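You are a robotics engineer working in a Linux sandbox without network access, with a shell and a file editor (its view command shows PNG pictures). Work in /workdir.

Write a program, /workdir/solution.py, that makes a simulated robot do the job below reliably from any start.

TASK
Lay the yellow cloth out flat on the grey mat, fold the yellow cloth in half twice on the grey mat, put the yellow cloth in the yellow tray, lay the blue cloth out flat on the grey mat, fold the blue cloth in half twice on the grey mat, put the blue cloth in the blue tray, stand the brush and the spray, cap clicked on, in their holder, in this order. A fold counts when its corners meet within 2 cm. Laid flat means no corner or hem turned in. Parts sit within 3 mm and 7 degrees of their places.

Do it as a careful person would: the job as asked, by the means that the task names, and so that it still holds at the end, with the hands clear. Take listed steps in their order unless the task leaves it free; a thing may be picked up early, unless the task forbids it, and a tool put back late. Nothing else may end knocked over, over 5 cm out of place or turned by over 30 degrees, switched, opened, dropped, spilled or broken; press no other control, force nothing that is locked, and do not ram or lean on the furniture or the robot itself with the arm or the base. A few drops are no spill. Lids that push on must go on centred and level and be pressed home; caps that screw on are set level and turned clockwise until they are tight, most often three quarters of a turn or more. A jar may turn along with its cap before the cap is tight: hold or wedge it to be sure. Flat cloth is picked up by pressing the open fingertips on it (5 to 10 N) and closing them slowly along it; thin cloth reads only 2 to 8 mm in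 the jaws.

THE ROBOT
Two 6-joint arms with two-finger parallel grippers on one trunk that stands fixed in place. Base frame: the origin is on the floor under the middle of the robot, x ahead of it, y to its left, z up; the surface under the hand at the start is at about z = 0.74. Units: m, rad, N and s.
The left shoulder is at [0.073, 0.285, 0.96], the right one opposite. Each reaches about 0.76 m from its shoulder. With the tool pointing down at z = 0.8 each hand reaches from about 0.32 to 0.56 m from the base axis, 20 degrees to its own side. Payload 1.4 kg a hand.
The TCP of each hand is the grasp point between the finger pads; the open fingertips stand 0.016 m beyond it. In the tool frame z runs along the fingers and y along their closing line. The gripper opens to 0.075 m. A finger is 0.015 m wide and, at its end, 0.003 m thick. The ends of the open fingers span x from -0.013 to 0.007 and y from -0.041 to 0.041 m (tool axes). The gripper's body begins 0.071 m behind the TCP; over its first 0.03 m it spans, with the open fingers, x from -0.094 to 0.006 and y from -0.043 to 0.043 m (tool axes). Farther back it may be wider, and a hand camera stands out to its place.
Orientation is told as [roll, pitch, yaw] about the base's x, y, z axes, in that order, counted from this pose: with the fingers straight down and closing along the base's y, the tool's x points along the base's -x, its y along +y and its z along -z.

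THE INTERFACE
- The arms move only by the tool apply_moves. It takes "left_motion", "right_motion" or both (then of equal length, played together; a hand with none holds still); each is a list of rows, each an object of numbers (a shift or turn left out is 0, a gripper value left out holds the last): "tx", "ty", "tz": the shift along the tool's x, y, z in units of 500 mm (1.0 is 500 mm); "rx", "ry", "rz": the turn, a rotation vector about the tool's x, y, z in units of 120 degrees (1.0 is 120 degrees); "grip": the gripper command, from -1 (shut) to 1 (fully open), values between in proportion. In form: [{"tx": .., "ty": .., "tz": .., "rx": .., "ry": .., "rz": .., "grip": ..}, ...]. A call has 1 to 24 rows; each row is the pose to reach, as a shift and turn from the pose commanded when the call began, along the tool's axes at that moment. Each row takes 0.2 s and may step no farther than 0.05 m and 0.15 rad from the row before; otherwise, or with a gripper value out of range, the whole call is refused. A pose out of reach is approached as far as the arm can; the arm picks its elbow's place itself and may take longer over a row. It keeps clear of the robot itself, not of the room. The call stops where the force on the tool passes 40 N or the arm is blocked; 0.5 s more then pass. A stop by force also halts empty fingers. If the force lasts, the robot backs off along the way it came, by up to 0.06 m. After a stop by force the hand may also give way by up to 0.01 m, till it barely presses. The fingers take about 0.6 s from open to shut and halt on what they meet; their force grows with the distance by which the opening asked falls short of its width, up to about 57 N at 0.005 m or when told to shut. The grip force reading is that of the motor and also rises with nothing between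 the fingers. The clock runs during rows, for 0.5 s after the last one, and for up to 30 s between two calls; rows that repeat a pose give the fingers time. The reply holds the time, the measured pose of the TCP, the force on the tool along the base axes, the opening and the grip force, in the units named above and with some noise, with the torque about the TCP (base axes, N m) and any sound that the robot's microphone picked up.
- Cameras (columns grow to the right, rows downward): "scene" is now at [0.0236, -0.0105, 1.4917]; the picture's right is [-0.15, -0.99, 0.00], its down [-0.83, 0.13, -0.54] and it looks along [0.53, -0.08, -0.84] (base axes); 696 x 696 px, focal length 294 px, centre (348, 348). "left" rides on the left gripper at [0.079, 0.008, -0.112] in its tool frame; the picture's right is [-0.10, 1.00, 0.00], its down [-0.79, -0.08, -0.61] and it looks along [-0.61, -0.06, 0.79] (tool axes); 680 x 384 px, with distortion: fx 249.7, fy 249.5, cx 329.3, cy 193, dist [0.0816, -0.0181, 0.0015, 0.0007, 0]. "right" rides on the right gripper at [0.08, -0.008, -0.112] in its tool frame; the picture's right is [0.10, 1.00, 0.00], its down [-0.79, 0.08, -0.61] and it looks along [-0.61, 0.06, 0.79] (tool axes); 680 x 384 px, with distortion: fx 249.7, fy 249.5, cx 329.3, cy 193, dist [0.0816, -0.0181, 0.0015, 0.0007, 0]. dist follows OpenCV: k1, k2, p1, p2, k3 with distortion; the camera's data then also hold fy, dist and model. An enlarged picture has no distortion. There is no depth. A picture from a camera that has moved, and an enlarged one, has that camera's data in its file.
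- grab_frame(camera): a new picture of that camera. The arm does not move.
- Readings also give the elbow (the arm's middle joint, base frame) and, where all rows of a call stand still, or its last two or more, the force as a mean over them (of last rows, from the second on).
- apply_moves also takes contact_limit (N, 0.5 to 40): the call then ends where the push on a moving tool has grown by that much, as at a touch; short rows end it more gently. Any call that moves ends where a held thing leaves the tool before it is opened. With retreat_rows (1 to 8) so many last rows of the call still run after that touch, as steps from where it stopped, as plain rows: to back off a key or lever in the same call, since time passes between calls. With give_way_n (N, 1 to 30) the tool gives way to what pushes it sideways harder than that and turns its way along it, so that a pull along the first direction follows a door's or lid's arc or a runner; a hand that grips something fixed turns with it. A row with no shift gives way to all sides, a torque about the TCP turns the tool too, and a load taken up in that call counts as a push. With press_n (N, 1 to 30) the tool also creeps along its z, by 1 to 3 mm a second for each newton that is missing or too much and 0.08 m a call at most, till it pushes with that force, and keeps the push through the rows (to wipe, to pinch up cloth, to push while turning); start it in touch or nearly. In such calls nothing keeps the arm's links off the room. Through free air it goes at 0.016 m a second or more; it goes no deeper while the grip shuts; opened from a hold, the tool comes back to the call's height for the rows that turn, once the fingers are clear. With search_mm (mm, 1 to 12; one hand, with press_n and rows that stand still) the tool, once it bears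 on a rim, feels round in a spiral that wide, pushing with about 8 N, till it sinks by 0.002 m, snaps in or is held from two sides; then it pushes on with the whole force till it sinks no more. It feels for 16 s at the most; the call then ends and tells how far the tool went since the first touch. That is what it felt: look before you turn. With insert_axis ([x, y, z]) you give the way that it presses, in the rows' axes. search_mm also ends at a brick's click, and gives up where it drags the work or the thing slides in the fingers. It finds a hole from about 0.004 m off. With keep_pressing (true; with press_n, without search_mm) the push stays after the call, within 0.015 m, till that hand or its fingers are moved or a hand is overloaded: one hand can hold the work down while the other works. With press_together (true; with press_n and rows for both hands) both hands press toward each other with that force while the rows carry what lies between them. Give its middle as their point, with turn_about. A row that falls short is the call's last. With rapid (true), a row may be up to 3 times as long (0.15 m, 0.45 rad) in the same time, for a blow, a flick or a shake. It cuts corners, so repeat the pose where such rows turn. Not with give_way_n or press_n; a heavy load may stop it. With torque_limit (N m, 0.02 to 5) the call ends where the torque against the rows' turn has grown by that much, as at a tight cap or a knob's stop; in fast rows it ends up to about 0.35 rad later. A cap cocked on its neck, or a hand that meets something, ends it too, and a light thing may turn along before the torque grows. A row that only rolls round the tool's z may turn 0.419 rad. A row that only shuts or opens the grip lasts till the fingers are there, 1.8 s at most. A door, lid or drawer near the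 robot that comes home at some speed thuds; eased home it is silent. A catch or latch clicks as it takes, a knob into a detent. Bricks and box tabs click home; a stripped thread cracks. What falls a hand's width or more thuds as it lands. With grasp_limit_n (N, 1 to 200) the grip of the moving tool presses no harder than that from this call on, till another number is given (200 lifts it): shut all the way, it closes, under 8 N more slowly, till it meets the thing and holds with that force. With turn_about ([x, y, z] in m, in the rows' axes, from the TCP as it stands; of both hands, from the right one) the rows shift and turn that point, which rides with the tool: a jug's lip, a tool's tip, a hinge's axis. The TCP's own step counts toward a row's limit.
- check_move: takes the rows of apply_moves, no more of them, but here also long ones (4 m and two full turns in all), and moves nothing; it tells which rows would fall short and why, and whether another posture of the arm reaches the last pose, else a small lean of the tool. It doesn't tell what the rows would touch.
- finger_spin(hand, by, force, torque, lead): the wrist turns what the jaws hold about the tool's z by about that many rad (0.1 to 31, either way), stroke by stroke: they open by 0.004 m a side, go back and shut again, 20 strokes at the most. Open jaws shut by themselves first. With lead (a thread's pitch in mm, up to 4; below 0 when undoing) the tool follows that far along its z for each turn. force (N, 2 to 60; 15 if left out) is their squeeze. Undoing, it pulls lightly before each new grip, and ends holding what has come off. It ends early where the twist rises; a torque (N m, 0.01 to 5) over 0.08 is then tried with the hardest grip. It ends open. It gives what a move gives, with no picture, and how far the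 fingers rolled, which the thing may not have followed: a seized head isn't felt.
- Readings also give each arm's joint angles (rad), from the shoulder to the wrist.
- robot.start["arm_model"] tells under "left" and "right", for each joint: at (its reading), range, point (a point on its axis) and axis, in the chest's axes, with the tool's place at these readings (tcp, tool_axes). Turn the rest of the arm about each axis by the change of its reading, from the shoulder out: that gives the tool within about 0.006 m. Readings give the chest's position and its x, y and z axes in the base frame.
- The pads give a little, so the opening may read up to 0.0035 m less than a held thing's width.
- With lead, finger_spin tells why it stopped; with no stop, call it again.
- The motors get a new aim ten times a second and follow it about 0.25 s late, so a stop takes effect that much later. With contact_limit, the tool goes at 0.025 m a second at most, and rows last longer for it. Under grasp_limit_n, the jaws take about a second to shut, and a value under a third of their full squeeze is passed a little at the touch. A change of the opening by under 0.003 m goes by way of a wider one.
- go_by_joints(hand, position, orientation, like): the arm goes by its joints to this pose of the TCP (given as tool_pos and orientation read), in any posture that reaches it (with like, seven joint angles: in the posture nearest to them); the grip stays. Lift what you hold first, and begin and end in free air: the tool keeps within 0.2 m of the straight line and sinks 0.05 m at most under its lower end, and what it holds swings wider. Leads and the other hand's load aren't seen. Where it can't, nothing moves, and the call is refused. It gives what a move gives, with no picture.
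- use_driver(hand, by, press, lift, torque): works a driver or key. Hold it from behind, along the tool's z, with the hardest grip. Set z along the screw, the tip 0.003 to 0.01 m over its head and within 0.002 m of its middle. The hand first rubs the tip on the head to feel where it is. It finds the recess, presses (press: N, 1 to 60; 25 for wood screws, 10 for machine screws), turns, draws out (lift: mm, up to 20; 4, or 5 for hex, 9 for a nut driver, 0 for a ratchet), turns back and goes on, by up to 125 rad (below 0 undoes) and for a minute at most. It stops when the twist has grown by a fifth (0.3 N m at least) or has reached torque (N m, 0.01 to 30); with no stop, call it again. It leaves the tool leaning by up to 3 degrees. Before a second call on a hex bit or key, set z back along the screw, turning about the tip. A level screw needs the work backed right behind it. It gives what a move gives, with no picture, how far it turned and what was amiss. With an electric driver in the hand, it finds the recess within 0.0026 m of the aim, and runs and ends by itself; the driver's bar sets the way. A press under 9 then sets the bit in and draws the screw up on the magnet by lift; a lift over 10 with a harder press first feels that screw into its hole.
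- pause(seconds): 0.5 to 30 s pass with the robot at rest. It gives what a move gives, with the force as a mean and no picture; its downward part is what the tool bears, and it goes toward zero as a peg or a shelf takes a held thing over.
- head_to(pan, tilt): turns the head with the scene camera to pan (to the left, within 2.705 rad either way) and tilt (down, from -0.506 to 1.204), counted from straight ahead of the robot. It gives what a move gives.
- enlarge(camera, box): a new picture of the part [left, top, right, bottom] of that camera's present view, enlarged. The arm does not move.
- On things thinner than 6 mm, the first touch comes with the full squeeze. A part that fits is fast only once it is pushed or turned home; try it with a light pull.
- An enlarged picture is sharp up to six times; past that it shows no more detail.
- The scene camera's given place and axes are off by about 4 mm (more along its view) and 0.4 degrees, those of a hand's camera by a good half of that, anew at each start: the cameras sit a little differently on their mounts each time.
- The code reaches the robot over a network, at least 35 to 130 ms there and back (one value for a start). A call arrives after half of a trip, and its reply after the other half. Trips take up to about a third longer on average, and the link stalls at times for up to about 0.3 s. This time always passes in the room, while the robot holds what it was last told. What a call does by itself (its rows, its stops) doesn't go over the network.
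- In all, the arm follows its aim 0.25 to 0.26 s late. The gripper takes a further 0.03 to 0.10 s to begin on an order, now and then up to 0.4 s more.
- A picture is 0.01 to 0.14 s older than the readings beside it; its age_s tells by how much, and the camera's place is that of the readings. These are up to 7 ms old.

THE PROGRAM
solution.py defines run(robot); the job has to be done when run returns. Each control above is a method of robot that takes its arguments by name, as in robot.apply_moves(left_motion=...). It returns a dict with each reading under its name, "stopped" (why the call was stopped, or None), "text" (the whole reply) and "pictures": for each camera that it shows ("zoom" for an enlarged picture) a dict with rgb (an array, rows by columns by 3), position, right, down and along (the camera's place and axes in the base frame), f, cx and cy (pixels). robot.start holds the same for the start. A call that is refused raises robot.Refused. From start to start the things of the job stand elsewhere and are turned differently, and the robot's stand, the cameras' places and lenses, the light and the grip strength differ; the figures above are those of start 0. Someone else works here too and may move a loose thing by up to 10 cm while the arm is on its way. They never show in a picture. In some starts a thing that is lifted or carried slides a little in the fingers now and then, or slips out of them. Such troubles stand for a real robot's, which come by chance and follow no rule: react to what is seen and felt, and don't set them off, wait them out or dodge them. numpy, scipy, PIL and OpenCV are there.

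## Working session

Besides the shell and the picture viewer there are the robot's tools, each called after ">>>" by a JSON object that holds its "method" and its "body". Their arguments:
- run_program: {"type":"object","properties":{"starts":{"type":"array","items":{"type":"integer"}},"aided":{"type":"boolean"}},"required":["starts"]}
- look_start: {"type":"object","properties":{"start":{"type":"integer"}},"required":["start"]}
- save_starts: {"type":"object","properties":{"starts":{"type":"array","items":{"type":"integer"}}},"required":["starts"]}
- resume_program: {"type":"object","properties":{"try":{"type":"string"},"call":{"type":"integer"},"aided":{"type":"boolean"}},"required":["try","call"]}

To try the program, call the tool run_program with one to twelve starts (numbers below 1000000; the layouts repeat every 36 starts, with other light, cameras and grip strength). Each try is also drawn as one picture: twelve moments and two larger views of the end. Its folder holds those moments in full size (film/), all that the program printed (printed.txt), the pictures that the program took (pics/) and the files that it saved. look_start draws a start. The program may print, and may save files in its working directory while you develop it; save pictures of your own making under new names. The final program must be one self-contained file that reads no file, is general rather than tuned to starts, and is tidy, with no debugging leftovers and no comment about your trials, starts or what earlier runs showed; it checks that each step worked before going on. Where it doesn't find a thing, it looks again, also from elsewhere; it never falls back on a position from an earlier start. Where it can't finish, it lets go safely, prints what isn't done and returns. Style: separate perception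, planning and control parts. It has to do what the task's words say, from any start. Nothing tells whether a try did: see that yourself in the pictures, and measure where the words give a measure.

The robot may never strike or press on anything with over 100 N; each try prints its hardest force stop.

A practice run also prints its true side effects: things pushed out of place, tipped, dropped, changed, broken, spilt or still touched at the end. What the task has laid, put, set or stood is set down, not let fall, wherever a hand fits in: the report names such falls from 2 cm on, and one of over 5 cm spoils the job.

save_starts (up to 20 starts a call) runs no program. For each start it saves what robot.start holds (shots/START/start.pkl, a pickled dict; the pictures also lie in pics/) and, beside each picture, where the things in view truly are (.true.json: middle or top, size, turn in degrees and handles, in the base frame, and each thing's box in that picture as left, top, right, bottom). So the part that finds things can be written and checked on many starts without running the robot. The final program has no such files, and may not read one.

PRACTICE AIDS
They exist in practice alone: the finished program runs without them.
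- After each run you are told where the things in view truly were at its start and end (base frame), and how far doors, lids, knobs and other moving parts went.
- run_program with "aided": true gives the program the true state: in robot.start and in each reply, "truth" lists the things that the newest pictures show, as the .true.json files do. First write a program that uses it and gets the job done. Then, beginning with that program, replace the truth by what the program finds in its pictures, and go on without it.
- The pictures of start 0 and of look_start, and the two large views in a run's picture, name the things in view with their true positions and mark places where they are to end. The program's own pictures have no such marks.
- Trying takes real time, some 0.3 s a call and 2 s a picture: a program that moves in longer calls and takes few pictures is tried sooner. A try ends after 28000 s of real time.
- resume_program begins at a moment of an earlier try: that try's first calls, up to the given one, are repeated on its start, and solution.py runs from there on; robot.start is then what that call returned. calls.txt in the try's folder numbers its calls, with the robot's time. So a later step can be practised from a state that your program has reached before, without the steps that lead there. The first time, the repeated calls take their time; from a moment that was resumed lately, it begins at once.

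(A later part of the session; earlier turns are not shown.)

```bash
cd /workdir; cat src/45_clothplan.py
```

```text
# ----------------------------------------------------------------------------
# Planning: spreading, folding and stowing a cloth
# ----------------------------------------------------------------------------

HEM_INSET = 0.009  # of the outer fingertip from both hems at a corner
TAUT = 0.012  # how much farther apart than the hem is long the soft arms are told to go
DRAG_HEIGHT, LIFT_HEIGHT, STOW_HEIGHT = 0.055, 0.27, 0.05
WIPE_HEIGHT = 0.0045  # of the wiping finger at the end of its stroke
STOW_ROLL = 0.03  # lowers the finger that slides along the mat
UNHOOK = (0.14, 0.16)
FOLD_INSET = 0.014
ANGLES = [60, 70, 80, 120, 110, 100, 50, 90]
TRAILS = [0.0]  # the fingers' tilt against the way of a fold, which draws its lower layer out straight
RAMPS = (1.0, 0.55)  # shares of the full run-up for a shallow touchdown


@dataclass
class Carry:
    """A pinch by one or both hands, and the way they then go."""
    pinches: dict
    way: list  # poses per hand, step by step
    onward: np.ndarray  # the direction in which the cloth is laid down


@dataclass
class Hang(Carry):
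    """A carry with the cloth taut between the hands; its way down is planned once the gap between them is known."""
    yaws: dict
    end: np.ndarray  # where the middle between the hands ends
    length: float  # of the cloth below the hands
    gap: float  # between the hands
    ramp: float  # how much of the run-up for a shallow touchdown there is room for
    flipped: bool = False  # whether the cloth is laid on its other face

    def stations(self, gap):
        """The way down: the tail meets the table at a shallow angle, so that it is drawn out and not tucked under."""
        steps = [(self.length + 0.03 + 0.06 * self.ramp, self.length + 0.035),
                 (self.length + 0.02 + 0.055 * self.ramp, self.length + 0.006),
                 (self.length + 0.005 * self.ramp, self.length - 0.022), (0.075, 0.06)]
        return [(self.end - self.onward * short, height, gap, 0.0, 0.0) for short, height in steps]


@dataclass
class Slide:
    """Shut fingertips that press on the cloth and shift it."""
    pinches: dict
    shifts: dict


def pair_way(room, stations, yaws, leans):
    """Both hands' poses along stations of (middle, height, gap, turn, forward tilt), or None."""
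    way = []
    for middle, height, gap, turn, tilt in stations:
        points = {hand: at(middle + SIDE[hand] * gap / 2 * along(np.pi / 2 + turn), height) for hand in HANDS}
        holds = pair_of_holds(room, points, {hand: yaws[hand] + turn for hand in HANDS},
                              {hand: leans[hand] * along(yaws[hand] + turn) + tilt * along(turn) for hand in HANDS})
        if holds is None:
            return None
        way.append({hand: hold.pose() for hand, hold in holds.items()})
    halfway = ({hand: a[hand].towards(b[hand], 0.5) for hand in HANDS} for a, b in zip(way, way[1:]))
    return way if all(map(room.apart, halfway)) else None


def rising(start, end, count=3):
    """Stations from one to the other that gain their height and their gap early."""
    return [tuple(a + (min(1.0, 1.5 * share) if k in (1, 2) else share) * (b - a) for k, (a, b) in enumerate(zip(start, end)))
            for share in np.linspace(0, 1, count + 1)]


def station_of(pinches, height):
    across = pinches["left"].place - pinches["right"].place
    return (pinches["left"].place + pinches["right"].place) / 2, height, norm(across), wrap(heading(across) - np.pi / 2), 0.0


def flat_places(mat):
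    """Where a flat cloth is best laid: on the mat, or else near it."""
    y = np.clip(0.0, mat.middle[1] - 0.012, mat.middle[1] + 0.012)
    return [np.array([mat.middle[0] + x, y]) for x in (-0.005, -0.02, 0.012, -0.035, 0.03, 0.055, -0.06, 0.08)]


def hem_pinches(room, cloth, hem, way):
    """Pinches at the hem's ends, for laying it away from the robot (way 1) or toward it (-1), and their cost; or None."""
    ends, ways = (dict(zip(HANDS, pair[::-int(way)])) for pair in (hem.ends, hem.ways))
    if abs(wrap(heading(ends["left"] - ends["right"]) - np.pi / 2)) > 1.75:
        return None
    options = {}
    for hand in HANDS:
        best, inward = heading(ways[hand]), way * SIDE[hand] * -left_of(ways[hand])
        target = ends[hand] + HEM_INSET * ways[hand] + (HEM_INSET + PINCH_OPENING / 2) * inward
        options[hand] = pinch_options(room, hand, cloth, target, best + np.add.outer([0, np.pi], [-0.5, -0.25, 0, 0.25, 0.5]).ravel(),
                                      lambda yaw: 8 * wrap(yaw - best, np.pi) ** 2 + 1.7 * (np.cos(yaw - best) < 0))
    pair = pair_of_pinches(room, options)
    return pair and (*pair, {hand: wrap(pair[1][hand].yaw - heading(ways[hand]) - SIDE[hand] * np.pi / 2) for hand in HANDS})


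def spreading(room, hand, inner, yaw, onward):
    """Ways to open the jaws on the table while the inner finger stays at this place."""
    anchor = -np.sign(left_of(along(yaw)) @ onward)
    end = inner - anchor * PINCH_OPENING / 2 * left_of(along(yaw))
    rows = leaning_pinches(room, hand, [inner - 0.035 * onward, end], yaw, anchor=anchor)
    return [row[-1] for row in rows if abs(row[-1].yaw - yaw) < 1e-6]


def plan_laying(room, hang, gap):
    """The way down with this gap between the hands, and the pinches that are undone at its end; or None."""
    spreads = [spreading(room, hand, hang.end + [0, SIDE[hand] * gap / 2], hang.yaws[hand], hang.onward) for hand in HANDS]
    spread = next((dict(zip(HANDS, pair)) for pair in itertools.product(*spreads)
                   if room.apart({hand: pinch.pose(0, 0) for hand, pinch in zip(HANDS, pair)})), None)
    way = spread and pair_way(room, hang.stations(gap), hang.yaws, {hand: spread[hand].lean for hand in HANDS})
    return way and (way, spread)


def plan_hang(room, cloth, hem, flipped=False):
    """Lift the cloth by the ends of this hem and lay it down on the mat. Returns the cost and the plan, or None."""
    plans, length = [], CLOTH_SIDE - HEM_INSET - PINCH_OPENING
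    gap = min(CLOTH_SIDE, hem.length + 0.04) - 2 * HEM_INSET
    for way in (1.0, -1.0):
        pair = hem_pinches(room, cloth, hem, -way if flipped else way)
        for ramp, (rank, target) in itertools.product(RAMPS, enumerate(flat_places(room.mat))) if pair else ():
            cost, pinches, yaws = pair
            onward, start = np.array([way, 0.0]), station_of(pinches, 0.04)
            hang = Hang(pinches, [], onward, yaws, target + onward * (length - CLOTH_SIDE / 2), length, gap, ramp, flipped)
            laying = plan_laying(room, hang, gap)
            hang.way = laying and pair_way(room, rising(start, hang.stations(gap + TAUT)[0]), yaws,
                                           {hand: laying[1][hand].lean for hand in HANDS})
            if hang.way:
                plans.append((cost + 0.1 * rank + 2 * (1 - ramp) + 0.3 * abs(start[3]), hang))
                break
    return min(plans, key=lambda plan: plan[0], default=None)


def span_way(room, hang, gap):
    """The way down, with this gap, for a cloth that is not held by a hem; or None."""
    return pair_way(room, hang.stations(gap) + [(hang.end, 0.012, gap, 0.0, 0.0)], hang.yaws, dict.fromkeys(HANDS, 0.1))


def plan_span(room, cloth, tips):
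    """Lift a tangled cloth by two far tips, draw it taut between them and lay it down; or None."""
    places = sorted((cloth.within(tip, 0.036) for tip in tips), key=lambda place: -place[1])
    options = {}
    for hand, place, other in zip(HANDS, places, places[::-1]):
        turns = (0.0, 0.4, -0.4, 0.8, -0.8, 1.2, -1.2, np.pi)
        options[hand] = sorted(((abs(turn) + 2 * (pinch.lean - 0.1) ** 2, pinch) for turn in turns
                                for pinch, in leaning_pinches(room, hand, [place], heading(other - place) + turn)),
                               key=lambda option: option[0])
    pair = pair_of_pinches(room, options)
    for target, way in itertools.product(flat_places(room.mat), (1.0, -1.0)) if pair else ():
        start, onward = station_of(pair[1], 0.04), np.array([way, 0.0])
        yaws = {hand: pinch.yaw - start[3] for hand, pinch in pair[1].items()}
        hang = Hang(pair[1], [], onward, yaws, target + 0.06 * onward, 0.175, start[2], 0.5)
        hang.way = span_way(room, hang, hang.gap) and pair_way(room, rising(start, hang.stations(hang.gap)[0]), yaws,
                                                               dict.fromkeys(HANDS, 0.1))
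        if hang.way:
            return hang
    return None


def plan_drag(room, hand, cloth, corner, end, height):
    """Draw the cloth by a corner to this place, at first so high; or None."""
    onward, best = unit(end - corner.place), heading(corner.inward) + np.pi / 2
    turn = wrap(heading(onward) - heading(-corner.inward))
    options = pinch_options(room, hand, cloth, corner.place,
                            [best + more + half for more in (-0.6, -0.3, 0, 0.3, 0.6) for half in (0, np.pi)],
                            lambda yaw: 2 * wrap(yaw - best, np.pi) ** 2, NARROW_OPENING)
    for _, pinch in options[:8]:
        route = [(pinch.place, DRAG_HEIGHT, 0.0), (end - 0.02 * onward, DRAG_HEIGHT, turn), (end, 0.012, turn)]
        if height > DRAG_HEIGHT:
            route[1:1] = [(end - onward * (height - 0.04), height, turn), (end - onward * (height - 0.08), height - 0.06, turn)]
        holds = [reachable_hold(room, hand, at(place, z), pinch.yaw + more) for place, z, more in route]
        if all(holds) and all(room.way_in({hand: pose}) is not None for pose in (pinch.pose(0.04), holds[-1].pose())):
            return Carry({hand: pinch}, [{hand: pose} for pose in (pinch.pose(0.03), *(hold.pose() for hold in holds))], onward)
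    return None


def plan_unhook(room, cloth, tray):
    """Lift the cloth straight up beside a tray that it lies on, and set it down nearer to the mat; or None."""
    hand, rim = "left" if tray.middle[1] > room.mat.middle[1] else "right", contact(cloth, tray)
    away = unit(turned(np.sign(tray.offset(rim)) * (abs(tray.offset(rim)) > 0.9 * abs(tray.offset(rim)).max()), tray.yaw))
    onward, bearing = unit(0.5 * away + unit(room.mat.place([-0.06, 0.0]) - rim)), azimuth(room, hand, rim)
    height, length = UNHOOK
    options = pinch_options(room, hand, cloth, rim + 0.025 * away, bearing + np.arange(-1.6, 1.7, 0.4), lambda yaw: 0.2 * abs(yaw - bearing))
    for _, pinch in options[:8]:
        route = [(pinch.place, height), (pinch.place + (length - 0.02) * onward, height), (pinch.place + length * onward, 0.02)]
        holds = [reachable_hold(room, hand, at(place, z), pinch.yaw) for place, z in route]
        if all(holds) and all(room.way_in({hand: pose}) is not None for pose in (pinch.pose(0.04), holds[-1].pose())):
            return Carry({hand: pinch}, [{hand: hold.pose()} for hold in holds], onward)
    return None


def sweeps(cloth, end, things):
    """Whether the cloth would be drawn over one of these places on its way."""
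    hull = cv2.convexHull(np.vstack([cloth.outline[::5], end]).astype(np.float32))
    return any(cv2.pointPolygonTest(hull, (float(x), float(y)), True) > -0.008 for x, y in things)


def plan_opening_drag(room, cloth, things, height, shunned):
    """The drag onto the mat that is likeliest to open the cloth, rather not by a corner at the shunned places; or None."""
    options = []
    for corner in cloth.corners:
        merit = 0.5 * corner.quality + 0.2 * (2.2 - corner.angle) - sum(norm(corner.place - place) < 0.04 for place in shunned)
        for offset in itertools.product(np.arange(-0.12, 0.13, 0.04), repeat=2):
            end = room.mat.place(offset)
            way = unit(end - corner.place)
            if norm(end - corner.place) > 0.08 and corner.angle < 2.3:
                fitness = 1.5 * abs(way[1]) if height > DRAG_HEIGHT else unit(corner.place - cloth.middle) @ way
                cost = 6 * norm(end - 0.17 * way - room.mat.middle) - fitness - merit
                options.append((cost + sweeps(cloth, end, things), corner, end))
    tried = []
    for _, corner, end in sorted(options, key=lambda option: option[0]):
        for hand in sorted(HANDS, key=lambda hand: -SIDE[hand] * (corner.place[1] + end[1] / 2)):
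            base = room.arms[hand].base[:2]
            if max(norm(end - base), norm(corner.place - base) - 0.04) < 0.6 and tried.count((corner.index, hand)) < 4:
                tried.append((corner.index, hand))
                plan = plan_drag(room, hand, cloth, corner, end, height)
                if plan:
                    return plan
    return None


def plan_slide(room, spots, shifts):
    """Both hands' fingertips on these two spots, to go on by these shifts; or None."""
    plans = []
    for order in ((0, 1), (1, 0)):
        if spots[order[0]][1] < spots[order[1]][1] - 0.06:
            continue
        options = {hand: [] for hand in HANDS}
        for (hand, k), turn in itertools.product(zip(HANDS, order), (0, -0.5, 0.5, -1.0, 1.0)):
            yaw = azimuth(room, hand, spots[k]) + turn
            place = spots[k] + 0.004 * along(yaw)
            options[hand] += [(2 * (pinch.lean - 0.15) ** 2 + 0.2 * abs(turn), pinch) for pinch, _ in
                              leaning_pinches(room, hand, [place, place + shifts[k]], yaw, opening=0.0) if pinch.lean > 0.05]
        pair = pair_of_pinches(room, {hand: sorted(found, key=lambda option: option[0]) for hand, found in options.items()})
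        moves = {hand: shifts[k] for hand, k in zip(HANDS, order)}
        if pair and room.apart({hand: pinch.pose().moved(np.r_[moves[hand], 0.0]) for hand, pinch in pair[1].items()}):
            plans.append((pair[0], Slide(pair[1], moves)))
    return min(plans, key=lambda plan: plan[0])[1] if plans else None


def spot_within(cloth, start, way):
    """The first place from start along this way that has room for a fingertip on the cloth."""
    places = start + np.outer(np.arange(-0.01, 0.09, 0.001), way)
    return places[(cloth.grid.look_up(cloth.depth, places) > 0.008).argmax()]


def plan_stretch(room, cloth, quad):
    """Pin one end of the shortest side and pull at the other, nearer to the pleat, to draw that out; or None."""
    k = int(quad.lengths.argmin())
    a, b, beyond_b, beyond_a = np.roll(quad.corners, -k, 0)
    shares = np.linspace(0.08, 0.92, 40)
    lines = np.array([a + s * (b - a) + t * (beyond_a - a) for s in shares for t in (0.08, 0.16, 0.24, 0.32)])
    creases = cloth.grid.look_up(cloth.creases, lines).reshape(len(shares), -1).mean(1) ** 2
    if creases @ shares > 0.5 * creases.sum():
        a, b, beyond_a, beyond_b = b, a, beyond_b, beyond_a
    for pulled, pinned in ((0.05, 0.05), (0.05, 0.25), (0.25, 0.25), (0.25, 0.5), (0.5, 0.5), (0.05, 0.6), (0.25, 0.9)):
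        start, opposite, pin = a + pulled * (beyond_a - a), b + pulled * (beyond_b - b), b + pinned * (beyond_b - b)
        way, missing = unit(start - opposite), CLOTH_SIDE - norm(start - opposite)
        for back in (0.0, 0.06) if missing > 0.003 else ():
            spots = [spot_within(cloth, start, -way), spot_within(cloth, pin + (0.012 + back) * way, way)]
            plan = plan_slide(room, spots, [(missing + 0.006) * way, np.zeros(2)])
            if plan:
                return plan
    return None


def plan_corner_pull(room, cloth, quad, k):
    """Pin the cloth and pull a rumpled corner out along the diagonal; or None."""
    start, way = quad.corners[k], quad.inward(k)
    pull = -(min(quad.corner_gaps[k], 0.03) + 0.006) * way
    plans = (plan_slide(room, [spot_within(cloth, start, way), start + far * turned(way, angle)], [pull, np.zeros(2)])
             for far, angle in ((0.25, 0.0), (0.18, 0.0), (0.2, 0.45), (0.2, -0.45)))
    return next(filter(None, plans), None)


def plan_corner_wipe(room, cloth, quad, k):
    """A pinch to open along the diagonal, one finger pinning the cloth and the other wiping a turned-up tip out; or None."""
    inset = max(PINCH_OPENING, 2 * quad.corner_gaps[k] + 0.02)
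    options, opening = [], min(inset, 0.07)
    for hand, half, turn in itertools.product(HANDS, (1, -1), (0.0, 0.35, -0.35)):
        way = turned(quad.inward(k), turn)
        pinned = quad.corners[k] + inset * way
        rows = leaning_pinches(room, hand, [pinned, pinned - opening / 2 * way], heading(way) - half * np.pi / 2,
                               opening=opening, anchor=half, roll=-half * WIPE_HEIGHT / opening)
        options += [(abs(wrap(pinch.yaw - azimuth(room, hand, pinned))) + 2 * abs(pinch.lean - 0.1) + 4 * abs(turn), hand, pinch)
                    for _, pinch in rows]
    plans = ({hand: pinch} for _, hand, pinch in sorted(options, key=lambda option: option[0])[:6]
             if room.way_in({hand: pinch.pose(0.04, 0.0)}) is not None)
    return next(plans, None)


def skew_of(quad, mat):
    return wrap(heading(quad.midpoints[0] - quad.midpoints[2]) - mat.yaw, np.pi / 2)


def plan_shift(room, cloth, quad):
    """Draw the spread cloth toward the mat's middle, and square with it, by the two corners that lead; or None."""
    way = flat_places(room.mat)[0] - quad.middle
    k = quad.facing(way)
    ends = [(quad.corners[j], quad.inward(j)) for j in (k, (k + 1) % 4)]
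    for share, inset in itertools.product((1.0, 0.5), (0.0, 0.2)):
        shift, turn = share * unit(way) * min(norm(way), 0.09), -share * np.clip(skew_of(quad, room.mat), -0.3, 0.3)
        spots = [spot_within(cloth, corner + inset * (other - corner), inward) for (corner, inward), (other, _) in zip(ends, ends[::-1])]
        plan = plan_slide(room, spots, [quad.middle + shift + turned(spot - quad.middle, turn) - spot for spot in spots])
        if plan:
            return plan
    return None


def fold_pinches(room, ends):
    """Pinches that close across the line between these ends, and their cost; or None."""
    inset = FOLD_INSET * unit(ends[0] - ends[1])
    places = sorted([ends[0] - inset, ends[1] + inset], key=lambda place: -place[1])
    options = {hand: sorted(((2 * (pinch.lean - 0.15) ** 2, pinch) for pinch, in
                             leaning_pinches(room, hand, [place], heading(other - place), opening=NARROW_OPENING)),
                            key=lambda option: option[0])
               for hand, place, other in zip(HANDS, places, places[::-1])}
    return pair_of_pinches(room, options)


def plan_fold(room, pinches, target, onward, ramp, trail=0.0):
    """Lift a cloth double by pinches on its middle line and lay it down with its middle at target; or None."""
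    start, pleat = station_of(pinches, 0.03), NARROW_OPENING / 2
    gap, turn = start[2] + 0.003, start[3] + wrap(heading(onward) - start[3], np.pi)
    length = CLOTH_SIDE / 2 - pleat
    end = target + onward * (length - CLOTH_SIDE / 4)
    steps = [(length + 0.11 * ramp, length + 0.02, 0.0), (length + 0.015 + 0.05 * ramp, length + 0.003, 0.3),
             (length + 0.02, length - 0.015, 0.6), (length / 2 + 0.03, length / 2, 1.0), (0.055, 0.03, 1.0), (0.016, 0.026, 1.0), (0.0, 0.009, 1.0),
             (-0.004, 0.013, 1.0), (-pleat - 0.008, 0.014, 1.0)]  # the open jaws topple the pleat, clear of the upper layer
    stations = [(end - onward * short, height, gap, turn, -share * trail * onward @ along(turn)) for short, height, share in steps]
    yaws, leans = ({hand: value(pinch) for hand, pinch in pinches.items()}
                   for value in (lambda pinch: pinch.yaw - start[3], lambda pinch: pinch.lean))
    way = (pair_way(room, stations[:1], yaws, leans) and pair_way(room, stations[-1:], yaws, leans)
           and pair_way(room, rising((start[0], length + 0.025, gap, start[3], 0.0), stations[0], 2) + stations[1:], yaws, leans))
    return way and Carry(pinches, [{hand: pinch.pose(0.03) for hand, pinch in pinches.items()}] + way, onward)


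def trail_of(plan):
    """How far the fingers of the more upright hand trail as a fold is set down."""
    return [round(float(np.arcsin(-pose.R[:2, 2] @ plan.onward)), 2) for pose in plan.way[-3].values()]


def fold_places(mat, onward, length):
    """Places on the mat for the middle of a folded cloth, so long, whose fold leads onward; the best in reach first."""
    free = MAT_HALF - 0.012 - CLOTH_SIDE * abs(onward) / 4 - length * abs(onward[::-1]) / 2
    places = [mat.place(free * share) for share in itertools.product((-1, -0.5, 0, 0.5, 1), repeat=2)]
    return sorted(places, key=lambda place: norm(place - [0.42, 0.0]))


def plan_first_fold(room, quad, side):
    """Fold the flat cloth and lay it turned so that both hands can take it for the second fold; or None."""
    k = quad.facing(np.array([0.0, 1.0]))
    pair = fold_pinches(room, quad.midpoints[[k, k - 2]])
    for trail, way, ramp, angle in itertools.product(TRAILS, (side, -side), RAMPS, np.radians(ANGLES)) if pair else ():
        onward, places = along(way * angle), []
        for place in fold_places(room.mat, onward, CLOTH_SIDE):
            places += [place] * all(norm(place - other) > 0.017 for other in places)
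        for target in places[:5]:
            plan = plan_fold(room, pair[1], target, onward, ramp, trail)
            second = target + np.outer([1, -1], onward) * CLOTH_SIDE / 4
            if plan and all(fold_pinches(room, second + [shift, 0]) for shift in (0.008, -0.008)):
                return plan
    return None


def plan_second_fold(room, spine, hem, tray):
    """Fold the once-folded cloth across, and lay it so that it can be drawn to the tray by its closed corner; or None."""
    pair = fold_pinches(room, [spine, hem])
    side, closed = np.sign(tray.middle[1] - room.mat.middle[1]), np.sign(spine[1] - hem[1]) * np.pi / 4
    for ramp, angle in itertools.product(RAMPS, side * np.radians([45, 60, 25, 10, -10]) - closed) if pair else ():
        outward = along(angle + closed)
        places = fold_places(room.mat, along(angle), CLOTH_SIDE / 2)
        for target in sorted(places, key=lambda place: norm(place - room.mat.place([-0.04, 0.05 * side]))):
            plan = plan_fold(room, pair[1], target, along(angle), ramp)
            if plan and plan_stow(room, target + (CLOTH_SIDE / 8 ** 0.5 + 0.008) * outward, -outward, tray):
                return plan
    return None


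def plan_stow(room, corner, inward, tray):
    """Gather the folded cloth's closed corner from outside, and draw it over the rim and along the tray's diagonal; or None."""
    hand = "left" if tray.middle[1] > room.mat.middle[1] else "right"
    onward = max((unit(turned(c, tray.yaw)) for c in SQUARE), key=lambda way: way @ unit(tray.middle - corner - 0.1 * inward))
    held, turn = PINCH_OPENING - 0.008, wrap(heading(onward) - heading(-inward))
    end = tray.middle + onward * (CLOTH_SIDE / 8 ** 0.5 - held + 0.01)
    yaws = heading(inward) + np.array([1, -1]) * np.pi / 2
    for yaw in sorted(yaws, key=lambda yaw: abs(wrap(yaw - azimuth(room, hand, corner)))):
        anchor = np.sign(left_of(along(yaw)) @ inward)
        place = corner + (held - PINCH_OPENING / 2) * inward + 0.002 * along(yaw)
        for pinch, in leaning_pinches(room, hand, [place], yaw, anchor=anchor, roll=anchor * STOW_ROLL)[:3]:
            start = pinch.pose(0.03, 0.0).tip[:2]
            route = [(start - 0.015 * inward, STOW_HEIGHT, 0.0), (end - 0.17 * onward, STOW_HEIGHT, turn),
                     (end - 0.08 * onward, STOW_HEIGHT, turn), (end - 0.015 * onward, 0.034, turn), (end, TRAY_FLOOR + 0.008, turn)]
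            if (start - route[1][0]) @ onward > 0:
                del route[1]
            holds = [reachable_hold(room, hand, at(place, z), pinch.yaw + more) for place, z, more in route]
            if all(holds) and room.way_in({hand: pinch.pose(0.04)}) is not None:
                return Carry({hand: pinch}, [{hand: hold.pose()} for hold in holds], onward)
    return None
```

```bash
cd /workdir; cat src/70_clothhands.py src/80_clothjob.py
```

```text
# ----------------------------------------------------------------------------
# Control: pinching, carrying and smoothing cloth
# ----------------------------------------------------------------------------

class ClothHands(Hands):
    """Carries out the plans for a cloth. Each ends with the hands parked, and tells whether the cloth was handled."""

    EMPTY = 0.0005  # the most that jaws read which have shut on nothing
    SMOOTHING, TOP_LAYER, ALL_LAYERS = 4.0, 7.0, 23.0  # how hard the fingertips press
    SHUT, OPEN = np.linspace(1, 0, 10)[1:], np.linspace(0, 1, 9)[1:]
    SWEEP, TOP = 0.014, 0.02
    SQUEEZE = 50.0  # told outright, as the jaws else halt on a loose pleat

    def __init__(self, motion, cameras, room, colour, undisturbed):
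        super().__init__(motion, cameras, room)
        self.colour, self.undisturbed = colour, undisturbed

    def reach(self, pinches, share=1.0):
        """Whether the hands have got above these pinches, so far open, with the cloth still lying as it was seen."""
        return self.approach({hand: pinch.pose(0.04, share * pinch.opening) for hand, pinch in pinches.items()},
                             {hand: share * pinch.opening for hand, pinch in pinches.items()}) and self.undisturbed()

    def land(self, poses, force):
        above = {hand: pose.moved(0.008 * UP) for hand, pose in poses.items()}
        self.motion.move(by_hand([above]), speed=0.15)
        self.motion.settle(above, reach=0.002, turn=0.008, tries=2)
        leads = self.motion.press(poses, force)
        DBG(' landed', force, STATE(self.motion, poses), 'miss', [((self.motion.pose(h).tip - p.tip)[:2] * 1e3).round(1).tolist() for h, p in poses.items()])
        return leads

    def pressed_pose(self, hand, pose, lead):
        return self.motion.arms[hand].reading_for(pose).led(lead)

    def stroke(self, pinches, leads, floor, shares):
        """Take the pressed jaws through these shares of their opening. The hand trembles, so that the rows keep their pace."""
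        step, rows = shares[1] - shares[0], {hand: [] for hand in pinches}
        for (hand, pinch), (k, share) in itertools.product(pinches.items(), enumerate(shares)):
            pose = self.pressed_pose(hand, pinch.pose(floor, pinch.opening * np.clip(share + step / 2, 0, 1)), leads[hand])
            shift = 0.001 * (k % 2) * along(pinch.yaw) - np.sign(step) * min(0.007, 0.0035 * (k + 1)) * pinch.drift
            rows[hand].append((pose.moved(np.r_[shift, 0.0]), pinch.opening * share))
        self.motion.play(rows, persist=True, grasp_limit_n=self.SQUEEZE)

    def pinch(self, pinches, force=TOP_LAYER, floor=0.001, is_good=lambda hand: True):
        """Whether each hand has got hold of the cloth. One that has not smooths it out again, and tries harder."""
        if not self.reach(pinches):
            return False
        missed, leads = pinches, {}
        for more in (0.0, 4.0, 8.0):
            leads.update(self.land({hand: pinch.pose(floor) for hand, pinch in missed.items()}, force + more))
            SNAP(self, missed, 'landed')
            self.stroke(missed, leads, floor, self.SHUT)
            DBG(' closed', STATE(self.motion, missed))
            SNAP(self, missed, 'closed')
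            missed = {hand: pinch for hand, pinch in missed.items() if self.motion.width(hand) < self.EMPTY or not is_good(hand)}
            if not missed:
                return True
            self.stroke(missed if more < 8.0 else pinches, leads, floor, self.OPEN)
        return False

    def has_all_layers(self, hand, pinch):
        """Whether the cloth has been drawn in from both sides of the hand, with no layer left lying."""
        view = self.cameras.whole(hand)
        flaps = flap_lengths(view, self.colour, self.motion.pose(hand).tip[:2], pinch.yaw)
        DBG(' flaps', hand, (flaps * 1e3).round(), self.motion.pose(hand).tip[:2].round(4).tolist(), round(pinch.yaw, 3))
        SAVE('flaps', view)
        return flaps.sum() < CLOTH_SIDE - 0.012

    def carry(self, way, speed):
        self.motion.move(by_hand(way), speed=speed, persist=True)
        DBG(' carried', STATE(self.motion, way[0]))

    def gap(self):
        return norm(self.motion.pose("left").tip - self.motion.pose("right").tip)

    def let_go(self, poses, opening):
        self.motion.settle(poses, reach=0.004, turn=0.05, tries=1)
        SNAP(self, poses, 'down')
        self.motion.grip(dict.fromkeys(poses, opening))

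    def spread(self, pinches, onward):
        """Set the held hem down, sweeping back so that it points outward, and open the jaws along the table."""
        motion, ahead, back = self.motion, np.r_[onward, 0.0], self.SWEEP + 0.009
        down = {hand: pinch.pose(0.001, 0.0).moved(-back * ahead) for hand, pinch in pinches.items()}
        top = {hand: pose.moved(self.TOP * UP + self.SWEEP * ahead) for hand, pose in down.items()}
        self.carry([{hand: pose.moved(0.006 * UP) for hand, pose in top.items()}], 0.12)
        motion.settle(top, reach=0.003, turn=0.015, tries=2)
        SNAP(self, pinches, 'top')
        low = {hand: pose.moved(0.004 * UP) for hand, pose in down.items()}
        motion.move({hand: [pose.moved(-0.006 * ahead)] for hand, pose in low.items()}, speed=0.05, persist=True,
                    leads={hand: Pose(motion.lead(hand).p * UP, motion.lead(hand).R) for hand in pinches})
        motion.settle(low, reach=0.005, turn=0.012, tries=1)
        leads = {hand: Pose(lead.p + ahead * (0.005 - lead.p @ ahead), lead.R)
                 for hand, lead in motion.press(down, self.SMOOTHING).items()}
        DBG(' pressed', STATE(motion, pinches))
        SNAP(self, pinches, 'pressed')
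        motion.play({hand: [(self.pressed_pose(hand, pinch.pose(0.001, pinch.opening * np.clip((k - 1) / 8, 0, 1)), leads[hand])
                             .moved(-back * ahead * max(0.0, 1 - (k + 1) / 4)), pinch.opening * np.clip((k - 2) / 8, 0, 1))
                            for k in range(11)] for hand, pinch in pinches.items()}, persist=True)
        DBG(' spread', STATE(motion, pinches), [round(1e3 * (p.pose(0.001).tip - motion.pose(h).tip) @ ahead) for h, p in pinches.items()])
        SNAP(self, pinches, 'spread')

    def hang(self, plan):
        held = self.pinch(plan.pinches)
        if held:
            self.carry(plan.way, 0.18)
            gap = min(plan.gap + 0.004, self.gap() - 0.002)
            DBG(' gap', round(gap, 3), round(plan.gap, 3))
            AIR(self)
            way, pinches = plan_laying(self.room, plan, gap) or plan_laying(self.room, plan, plan.gap)
            self.carry(way, 0.16)
            if plan.flipped:
                down = {hand: pinch.pose(0.012, 0.0) for hand, pinch in pinches.items()}
                self.carry([down], 0.12)
                self.let_go(down, 0.025)
            else:
                self.spread(pinches, plan.onward)
        self.park(plan.pinches, 0.05)
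        return held

    def span(self, plan):
        held = self.pinch(plan.pinches)
        if held:
            self.carry(plan.way, 0.18)
            for gap in np.arange(plan.gap + 0.025, 0.34, 0.025):
                way = span_way(self.room, plan, gap)
                if way:
                    self.carry(way[:1], 0.15)
                if not way or self.gap() < gap - 0.012:
                    break
            DBG(' gap', round(self.gap(), 3), round(plan.gap, 3))
            AIR(self)
            way = next(filter(None, (span_way(self.room, plan, gap) for gap in np.linspace(self.gap(), plan.gap, 3))))
            self.carry(way, 0.16)
            self.let_go(way[-1], 0.025)
        self.park(plan.pinches, 0.05)
        return held

    def wipe(self, pinches):
        """Set the shut fingertips on the cloth and open them along it."""
        reached = self.reach(pinches, 0.0)
        if reached:
            leads = self.land({hand: pinch.pose(0.001, 0.0) for hand, pinch in pinches.items()}, self.SMOOTHING)
            SNAP(self, pinches, 'unwiped')
            self.stroke(pinches, leads, 0.001, self.OPEN)
            DBG(' wiped', STATE(self.motion, pinches), [p.place.round(3) for p in pinches.values()])
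            SNAP(self, pinches, 'wiped')
        self.park(pinches, 0.05)
        return reached

    def drag(self, plan, speed=0.15, floor=0.001):
        held = self.pinch(plan.pinches, floor=floor)
        if held:
            self.carry(plan.way, speed)
            self.let_go(plan.way[-1], 0.025)
        self.park(plan.pinches, 0.05)
        return held

    def fold(self, plan, doubled):
        force, floor = (self.ALL_LAYERS, 0.002) if doubled else (self.TOP_LAYER, 0.001)
        held = self.pinch(plan.pinches, force, floor, lambda hand: not doubled or self.has_all_layers(hand, plan.pinches[hand]))
        if held:
            self.carry(plan.way[:2], 0.11)  #DEV
            SNAP(self, plan.pinches, 'lifted')
            AIR(self)
            plan.way = plan.way[2:]  #DEV
            *down, clear, beyond = plan.way
            self.carry(down, 0.11)
            self.let_go(down[-1], 0.018)
            self.carry([clear], 0.06)
            self.motion.settle(clear, reach=0.003, turn=0.05, tries=1)
            self.carry([beyond], 0.06)
            SNAP(self, plan.pinches, 'free')
        self.park(plan.pinches, 0.05)
        return held

    def slide(self, plan):
        motion, reached = self.motion, self.reach(plan.pinches)
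        if reached:
            poses = {hand: pinch.pose(0.001) for hand, pinch in plan.pinches.items()}
            self.land(poses, self.SMOOTHING)
            rows, count = {}, 4 + int(max(map(norm, plan.shifts.values())) / 0.008)
            for hand, pose in poses.items():
                arm, shift, start = motion.arms[hand], np.r_[plan.shifts[hand], 0.0], motion.command[hand]
                end = arm.overcoming(arm.reading_for(pose), arm.reading_for(pose.moved(shift)))
                end = end.led(arm.give(pose, self.SMOOTHING * (0.8 * unit(shift) - 1.5 * UP))) if shift.any() else start
                rows[hand] = [(start.towards(end, min(1.0, (k + 1) / count)), 0.0) for k in range(count + 1)]
            motion.play(rows, persist=True)
            DBG(' slid', STATE(motion, poses), [((motion.pose(h).tip - p.tip)[:2] * 1e3).round().tolist() for h, p in poses.items()], [(d * 1e3).round().tolist() for d in plan.shifts.values()])
            motion.move({hand: [motion.pose(hand).moved(0.012 * UP)] for hand in poses}, speed=0.1, persist=True)
        self.park(plan.pinches, 0.04)
        return reached


# ----------------------------------------------------------------------------
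# The job: one cloth
# ----------------------------------------------------------------------------

LOOSE, FLAT, HALVED, QUARTERED, STOWED = range(5)


class ClothJob:
    """Lays one cloth flat, folds it twice and puts it into its tray, looking at it after every action."""

    ACTIONS = 60
    STATES = ("is not laid flat", "is not folded", "is folded only once", "is not in its tray")
    GOOD_HEM, POOR_HEM = 0.4, -0.6
    BLUNT, TIP = 0.009, 0.025  # the most that is missing of a corner that arches, and of one whose tip alone is turned in
    MOST_TURNS = 3

    def __init__(self, motion, cameras, room, colour, side):
        self.cameras, self.room, self.colour, self.side, self.trays = cameras, room, colour, side, room.trays
        self.hands = ClothHands(motion, cameras, room, colour, self.undisturbed)
        self.overview = self.tray = self.cloth = self.quad = None
        self.state = LOOSE
        self.spine = self.crease = None  # the directions in which the first and the second fold lie
        self.held = np.zeros(2)  # the direction of the edge last held, the longer the less it is worth holding again
        self.layings = []  # the ways in which the cloth has been laid down since it was last spread
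        self.tried = Counter()  # remedies since it was last laid down
        self.fresh, self.drawn_corners = True, []
        self.free_hem = None  # the direction of the hem to hang it by, when it has been turned over or folded badly
        self.turns, self.smoothings = 0, 0  # how often it has been turned over, and hung from lying spread since
        self.last = "heap"  #DEV

    def survey(self):
        return self.cameras.scene(self.room.mat.place([[-0.22, -0.2 * self.side], [0.26, 0.45 * self.side]]))

    def find_tray(self):
        self.overview = self.survey()
        if not (self.tray and tray_is_at(self.overview, self.colour, self.tray)):
            self.tray = find_tray(self.overview, self.colour) or self.cameras.glance(lambda view: find_tray(view, self.colour))
            if not self.tray:
                raise Failed(f"the {self.colour} tray was not found")
            self.room.things[self.colour + " tray"] = rim_balls(self.tray)
            self.trays[self.colour] = self.tray
            DBG(' TRAY', self.colour, self.room.mat.offset(self.tray.middle).round(3), np.degrees(self.tray.yaw).round())

    def look(self):
        self.find_tray()
        cloth = find_cloth(self.overview, self.colour, self.tray)
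        if cloth is None and self.state != QUARTERED:
            cloth = self.cameras.glance(lambda view: find_cloth(view, self.colour, self.tray))
        self.cloth = cloth and (find_cloth(self.cameras.scene(cloth.outline[::10], 0.02, 0.02), self.colour, self.tray) or cloth)
        self.quad = self.cloth and Quad(self.cloth)
        SEEN(self, self.last)  #DEV

    def undisturbed(self):
        now = self.survey()
        if has_moved(self.overview, now, self.colour): DBG(' DISTURBED'); SAVE('before', self.overview); SAVE('moved', now)  #DEV
        return not has_moved(self.overview, now, self.colour)

    def assess(self):
        """How far the job has got: a step on from before, as far as before, or back at the start."""
        cloth, quad, half = self.cloth, self.quad, CLOTH_SIDE / 2
        if cloth is None:
            if self.state != QUARTERED:
                raise Failed(f"the {self.colour} cloth was not found")
            SAVE('tray', self.cameras.scene(self.tray.middle, 0.11))
            return STOWED
        if self.state >= HALVED and self.crease is not None and is_folded(cloth, quad, self.crease, half, half):
            return QUARTERED
        if self.state >= FLAT and self.spine is not None and is_folded(cloth, quad, self.spine, CLOTH_SIDE, half):
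            return HALVED
        return FLAT if self.is_flat() and overhang(self.room.mat, cloth.outline) < 0.002 else LOOSE

    def corner_key(self, k):
        return tuple(self.quad.corners[k] > self.quad.middle)

    def bad_corners(self):
        """The corners that may be turned in, the worst first. One that stays a little blunt when wiped only arches."""
        gaps, blunt = self.quad.corner_gaps, self.BLUNT * (1 if self.turns < self.MOST_TURNS else 2)
        return [k for k in np.argsort(-gaps) if not self.cloth.tip(self.quad.corners[k])
                and not (gaps[k] < blunt and self.tried[plan_corner_wipe, self.corner_key(k)])]

    def is_flat(self):
        return has_full_size(self.cloth, self.quad) and not self.bad_corners()

    def remedy(self, key, most, planner, action, *arguments):
        """Plan and do something that leaves the cloth lying, at most so many times. Returns whether it was tried."""
        plan = self.tried[planner, key] < most and planner(self.room, self.cloth, self.quad, *arguments)
        if plan:
            self.last = planner.__name__[5:]  #DEV
            self.tried[planner, key] += 1
            action(plan)
        return bool(plan)

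    def shift(self):
        return self.remedy(None, 4, plan_shift, self.hands.slide)

    def stretch(self):
        """Draw a pleat out, as long as that makes the cloth larger."""
        return self.remedy(round(self.cloth.area / 0.002), 1, plan_stretch, self.hands.slide)

    def mend_corners(self, corners):
        """Pull a rumpled corner out, or wipe a tip open that is turned up."""
        return any(self.quad.corner_gaps[k] > self.TIP and self.remedy(self.corner_key(k), 1, plan_corner_pull, self.hands.slide, k)
                   or self.remedy(self.corner_key(k), 1, plan_corner_wipe, self.hands.wipe, k) for k in corners)

    def turn_over(self):
        """Lay the cloth on its other face, where a tip that is turned under can be wiped. Returns whether that is due."""
        bad = self.bad_corners()
        if not bad or self.tried["missed"] > 1 or self.smoothings < 2 and self.quad.corner_gaps[bad[0]] > self.TIP:
            return False
        plans = (plan_hang(self.room, self.cloth, self.quad.hem((bad[0] + k) % 4, self.cloth), True) for k in (1, 2))
        _, plan = min(filter(None, plans), key=lambda option: option[0], default=(None, None))
        if plan and self.lay(plan, "turn"):
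            self.free_hem, self.turns, self.smoothings = -plan.onward, self.turns + 1, 0
        return bool(plan)

    def lay(self, plan, how, held=(0.0, 0.0)):
        """Whether the hands have hung the cloth and laid it down by this plan."""
        done = self.hands.hang(plan)
        if done:
            self.laid(how, held)
        else:
            self.tried["missed"] += 1
        return done

    def laid(self, how, held=(0.0, 0.0)):
        self.last = how  #DEV
        self.fresh, self.free_hem = False, None
        self.layings.append(how)
        self.held = np.asarray(held)
        self.tried.clear()

    def hang(self, least, hems=None):
        """Hang the cloth by its likeliest hem, rather another than the last times. Returns whether one is good enough."""
        def repeats(hem):
            return max(0.0, norm(self.held) + 2 * self.held @ left_of(unit(hem.ends[0] - hem.ends[1]))) / 3

        best = None
        hems = hems or self.cloth.hems() + [self.quad.hem(k, self.cloth) for k in range(4) if self.cloth.area > SPREAD_AREA]
        for score, hem in sorted(((hem.score - 0.6 * repeats(hem), hem) for hem in hems), key=lambda pair: -pair[0])[:6]:
            if score < least or self.tried["missed"] > 2 or best and -3 * score > best[0]:
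                break
            cost, plan = plan_hang(self.room, self.cloth, hem) or (np.inf, None)
            DBG(' hem', hem.ends.round(3).tolist(), round(score, 2), round(cost, 2), plan and (plan.onward[0], plan.ramp))
            if plan and (best is None or cost - 3 * score < best[0]):
                best = cost - 3 * score, plan, hem
        if best:
            _, plan, hem = best
            if not self.lay(plan, "hang", plan.onward * (min(repeats(hem), 1.0) + 1)):
                self.held = 2 * left_of(unit(hem.ends[0] - hem.ends[1]))
        return bool(best)

    def unhook(self):
        """Lift the cloth off a tray that it lies on, so that it does not tow that along. Returns whether it had to."""
        trays = [tray for tray in self.trays.values() if contact(self.cloth, tray) is not None]
        plan = trays and self.layings[-1:] != ["unhook"] and plan_unhook(self.room, self.cloth, trays[0])
        if plan:
            self.layings.append("unhook")
            self.last = "unhook"  #DEV
            DBG(' unhook', [p.place.round(3) for p in plan.pinches.values()], plan.onward.round(2))
            self.hands.drag(plan, 0.1)
        return bool(plan)

    def span(self):
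        """Hang the cloth by two tips that lie far apart. Returns whether there was a way to."""
        pairs = [(norm(a.place - b.place) + 0.04 * (a.square + b.square), (a.place, b.place))
                 for a, b in itertools.combinations(self.cloth.corners, 2) if norm(a.place - b.place) > 0.17]
        plans = (plan_span(self.room, self.cloth, tips) for _, tips in sorted(pairs, key=lambda pair: -pair[0])[:4])
        plan = next(filter(None, plans), None)
        if plan:
            self.laid("span")
            self.hands.span(plan)
        return bool(plan)

    def drag(self, height):
        """Draw the cloth onto the mat by a corner. Returns whether there was a way to."""
        things = [balls[0, :2] for name, balls in self.room.things.items() if name in (BRUSH.name, SPRAY.name, CAP.name)]
        plan = plan_opening_drag(self.room, self.cloth, things, height, self.drawn_corners[-2:])
        if plan:
            (hand, pinch), = plan.pinches.items()
            DBG(' drag', height, hand, pinch.place.round(3), plan.way[-1][hand].tip.round(3), len(plan.way))
            if self.hands.drag(plan):
                self.laid("drag")
                self.drawn_corners += [pinch.place, plan.way[-1][hand].tip[:2]]
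            else:
                self.drawn_corners.append(pinch.place)
        return bool(plan)

    def smooth(self):
        """Do the next thing for a cloth that lies spread. Returns whether there is any."""
        self.layings.clear()
        beyond = overhang(self.room.mat, self.cloth.outline)
        astray = beyond > 0.03 or beyond > 0.002 and abs(skew_of(self.quad, self.room.mat)) > 0.3
        return (astray and (self.rehang(self.GOOD_HEM) or self.shift())
                or self.quad.lengths.min() < 0.243 and self.stretch()
                or self.quad.lengths.min() < 0.232 and self.smoothings < 3 and self.rehang(self.POOR_HEM)
                or self.mend_corners(self.bad_corners())
                or beyond >= 0.002 and self.is_flat() and self.shift()
                or self.turn_over()
                or self.rehang(self.POOR_HEM))

    def rehang(self, least):
        hung = self.hang(least)
        self.smoothings += hung
        return hung

    def untangle(self):
        """Do the next thing for a cloth that lies in a heap or in several layers. Returns whether there is any."""
        wide = self.cloth.area > SPREAD_AREA
        if not wide and (self.unhook() or (self.fresh or norm(self.cloth.middle - self.room.mat.middle) > 0.17) and self.drag(DRAG_HEIGHT)):
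            return True
        hangs = len(list(itertools.takewhile("hang".__eq__, reversed(self.layings))))
        others = [how for how in self.layings if how != "hang"]
        return (self.hang(self.POOR_HEM + 0.5 * hangs - 2.0 * wide - 0.4 * (self.layings[-1:] == ["span"]))
                or others[-1:] != ["span"] and self.span()
                or self.drag(LIFT_HEIGHT) or self.drag(DRAG_HEIGHT) or self.span() or self.hang(-np.inf))

    def unfold(self):
        """Hang a cloth that has been turned over, or folded badly once, by its free hem. Returns whether it has one."""
        if self.free_hem is None:
            return False
        k = self.quad.facing(self.free_hem)
        return (self.layings[-1:] == ["turn"] and self.mend_corners([j for j in self.bad_corners() if (j - k) % 4 < 2])
                or self.hang(-np.inf, [self.quad.hem(k, self.cloth)]))

    def flatten(self):
        if not (self.unfold() or is_spread(self.cloth, self.quad) and self.smooth() or self.untangle()):
            raise Failed(f"the hands have no way to the {self.colour} cloth")
        self.spine = self.crease = None

    def halve(self):
        plan = plan_first_fold(self.room, self.quad, self.side)
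        if not plan:
            return self.flatten()
        DBG(' fold1', np.degrees(heading(plan.onward)).round(), trail_of(plan), {h: (p.place.round(3).tolist(), round(float(p.lean), 1)) for h, p in plan.pinches.items()})
        if self.hands.fold(plan, doubled=False):
            self.laid("fold", 3 * plan.onward)
            self.last = "fold1"  #DEV
            self.spine, self.free_hem = plan.onward, -plan.onward

    def quarter(self):
        k = self.quad.facing(self.spine)
        spine, hem = self.quad.midpoints[[k, k - 2]]
        plan = plan_second_fold(self.room, spine, hem, self.tray)
        if not plan:
            return self.flatten()
        DBG(' fold2', np.degrees(heading(plan.onward)).round(), 'spine', spine.round(3), {h: (p.place.round(3).tolist(), round(float(p.lean), 1)) for h, p in plan.pinches.items()})
        if self.hands.fold(plan, doubled=True):
            self.laid("fold", 3 * plan.onward)
            self.last = "fold2"  #DEV
            self.spine, self.crease = left_of(plan.onward) * np.sign(spine[1] - hem[1]), plan.onward

    def stow(self):
        k = int(np.argmax(self.quad.corners @ (self.spine + self.crease)))
        inward = self.quad.inward(k)
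        corner = self.cloth.outline[(self.cloth.outline @ inward).argmin()]
        plan = plan_stow(self.room, corner, inward, self.tray)
        if not plan:
            return self.flatten()
        self.last = "stowed"  #DEV
        SAVE('empty', self.cameras.scene(self.tray.middle, 0.11))
        self.hands.drag(plan, 0.1, 0.003)

    def do(self):
        for _ in range(self.ACTIONS):
            self.look()
            self.state = self.assess()
            DBG('STATE', self.state)
            if self.state == STOWED:
                return
            DEV_HOOK(self)  #DEV
            (self.flatten, self.halve, self.quarter, self.stow)[self.state]()
        raise Failed(f"the {self.colour} cloth {self.STATES[self.state]}")
```

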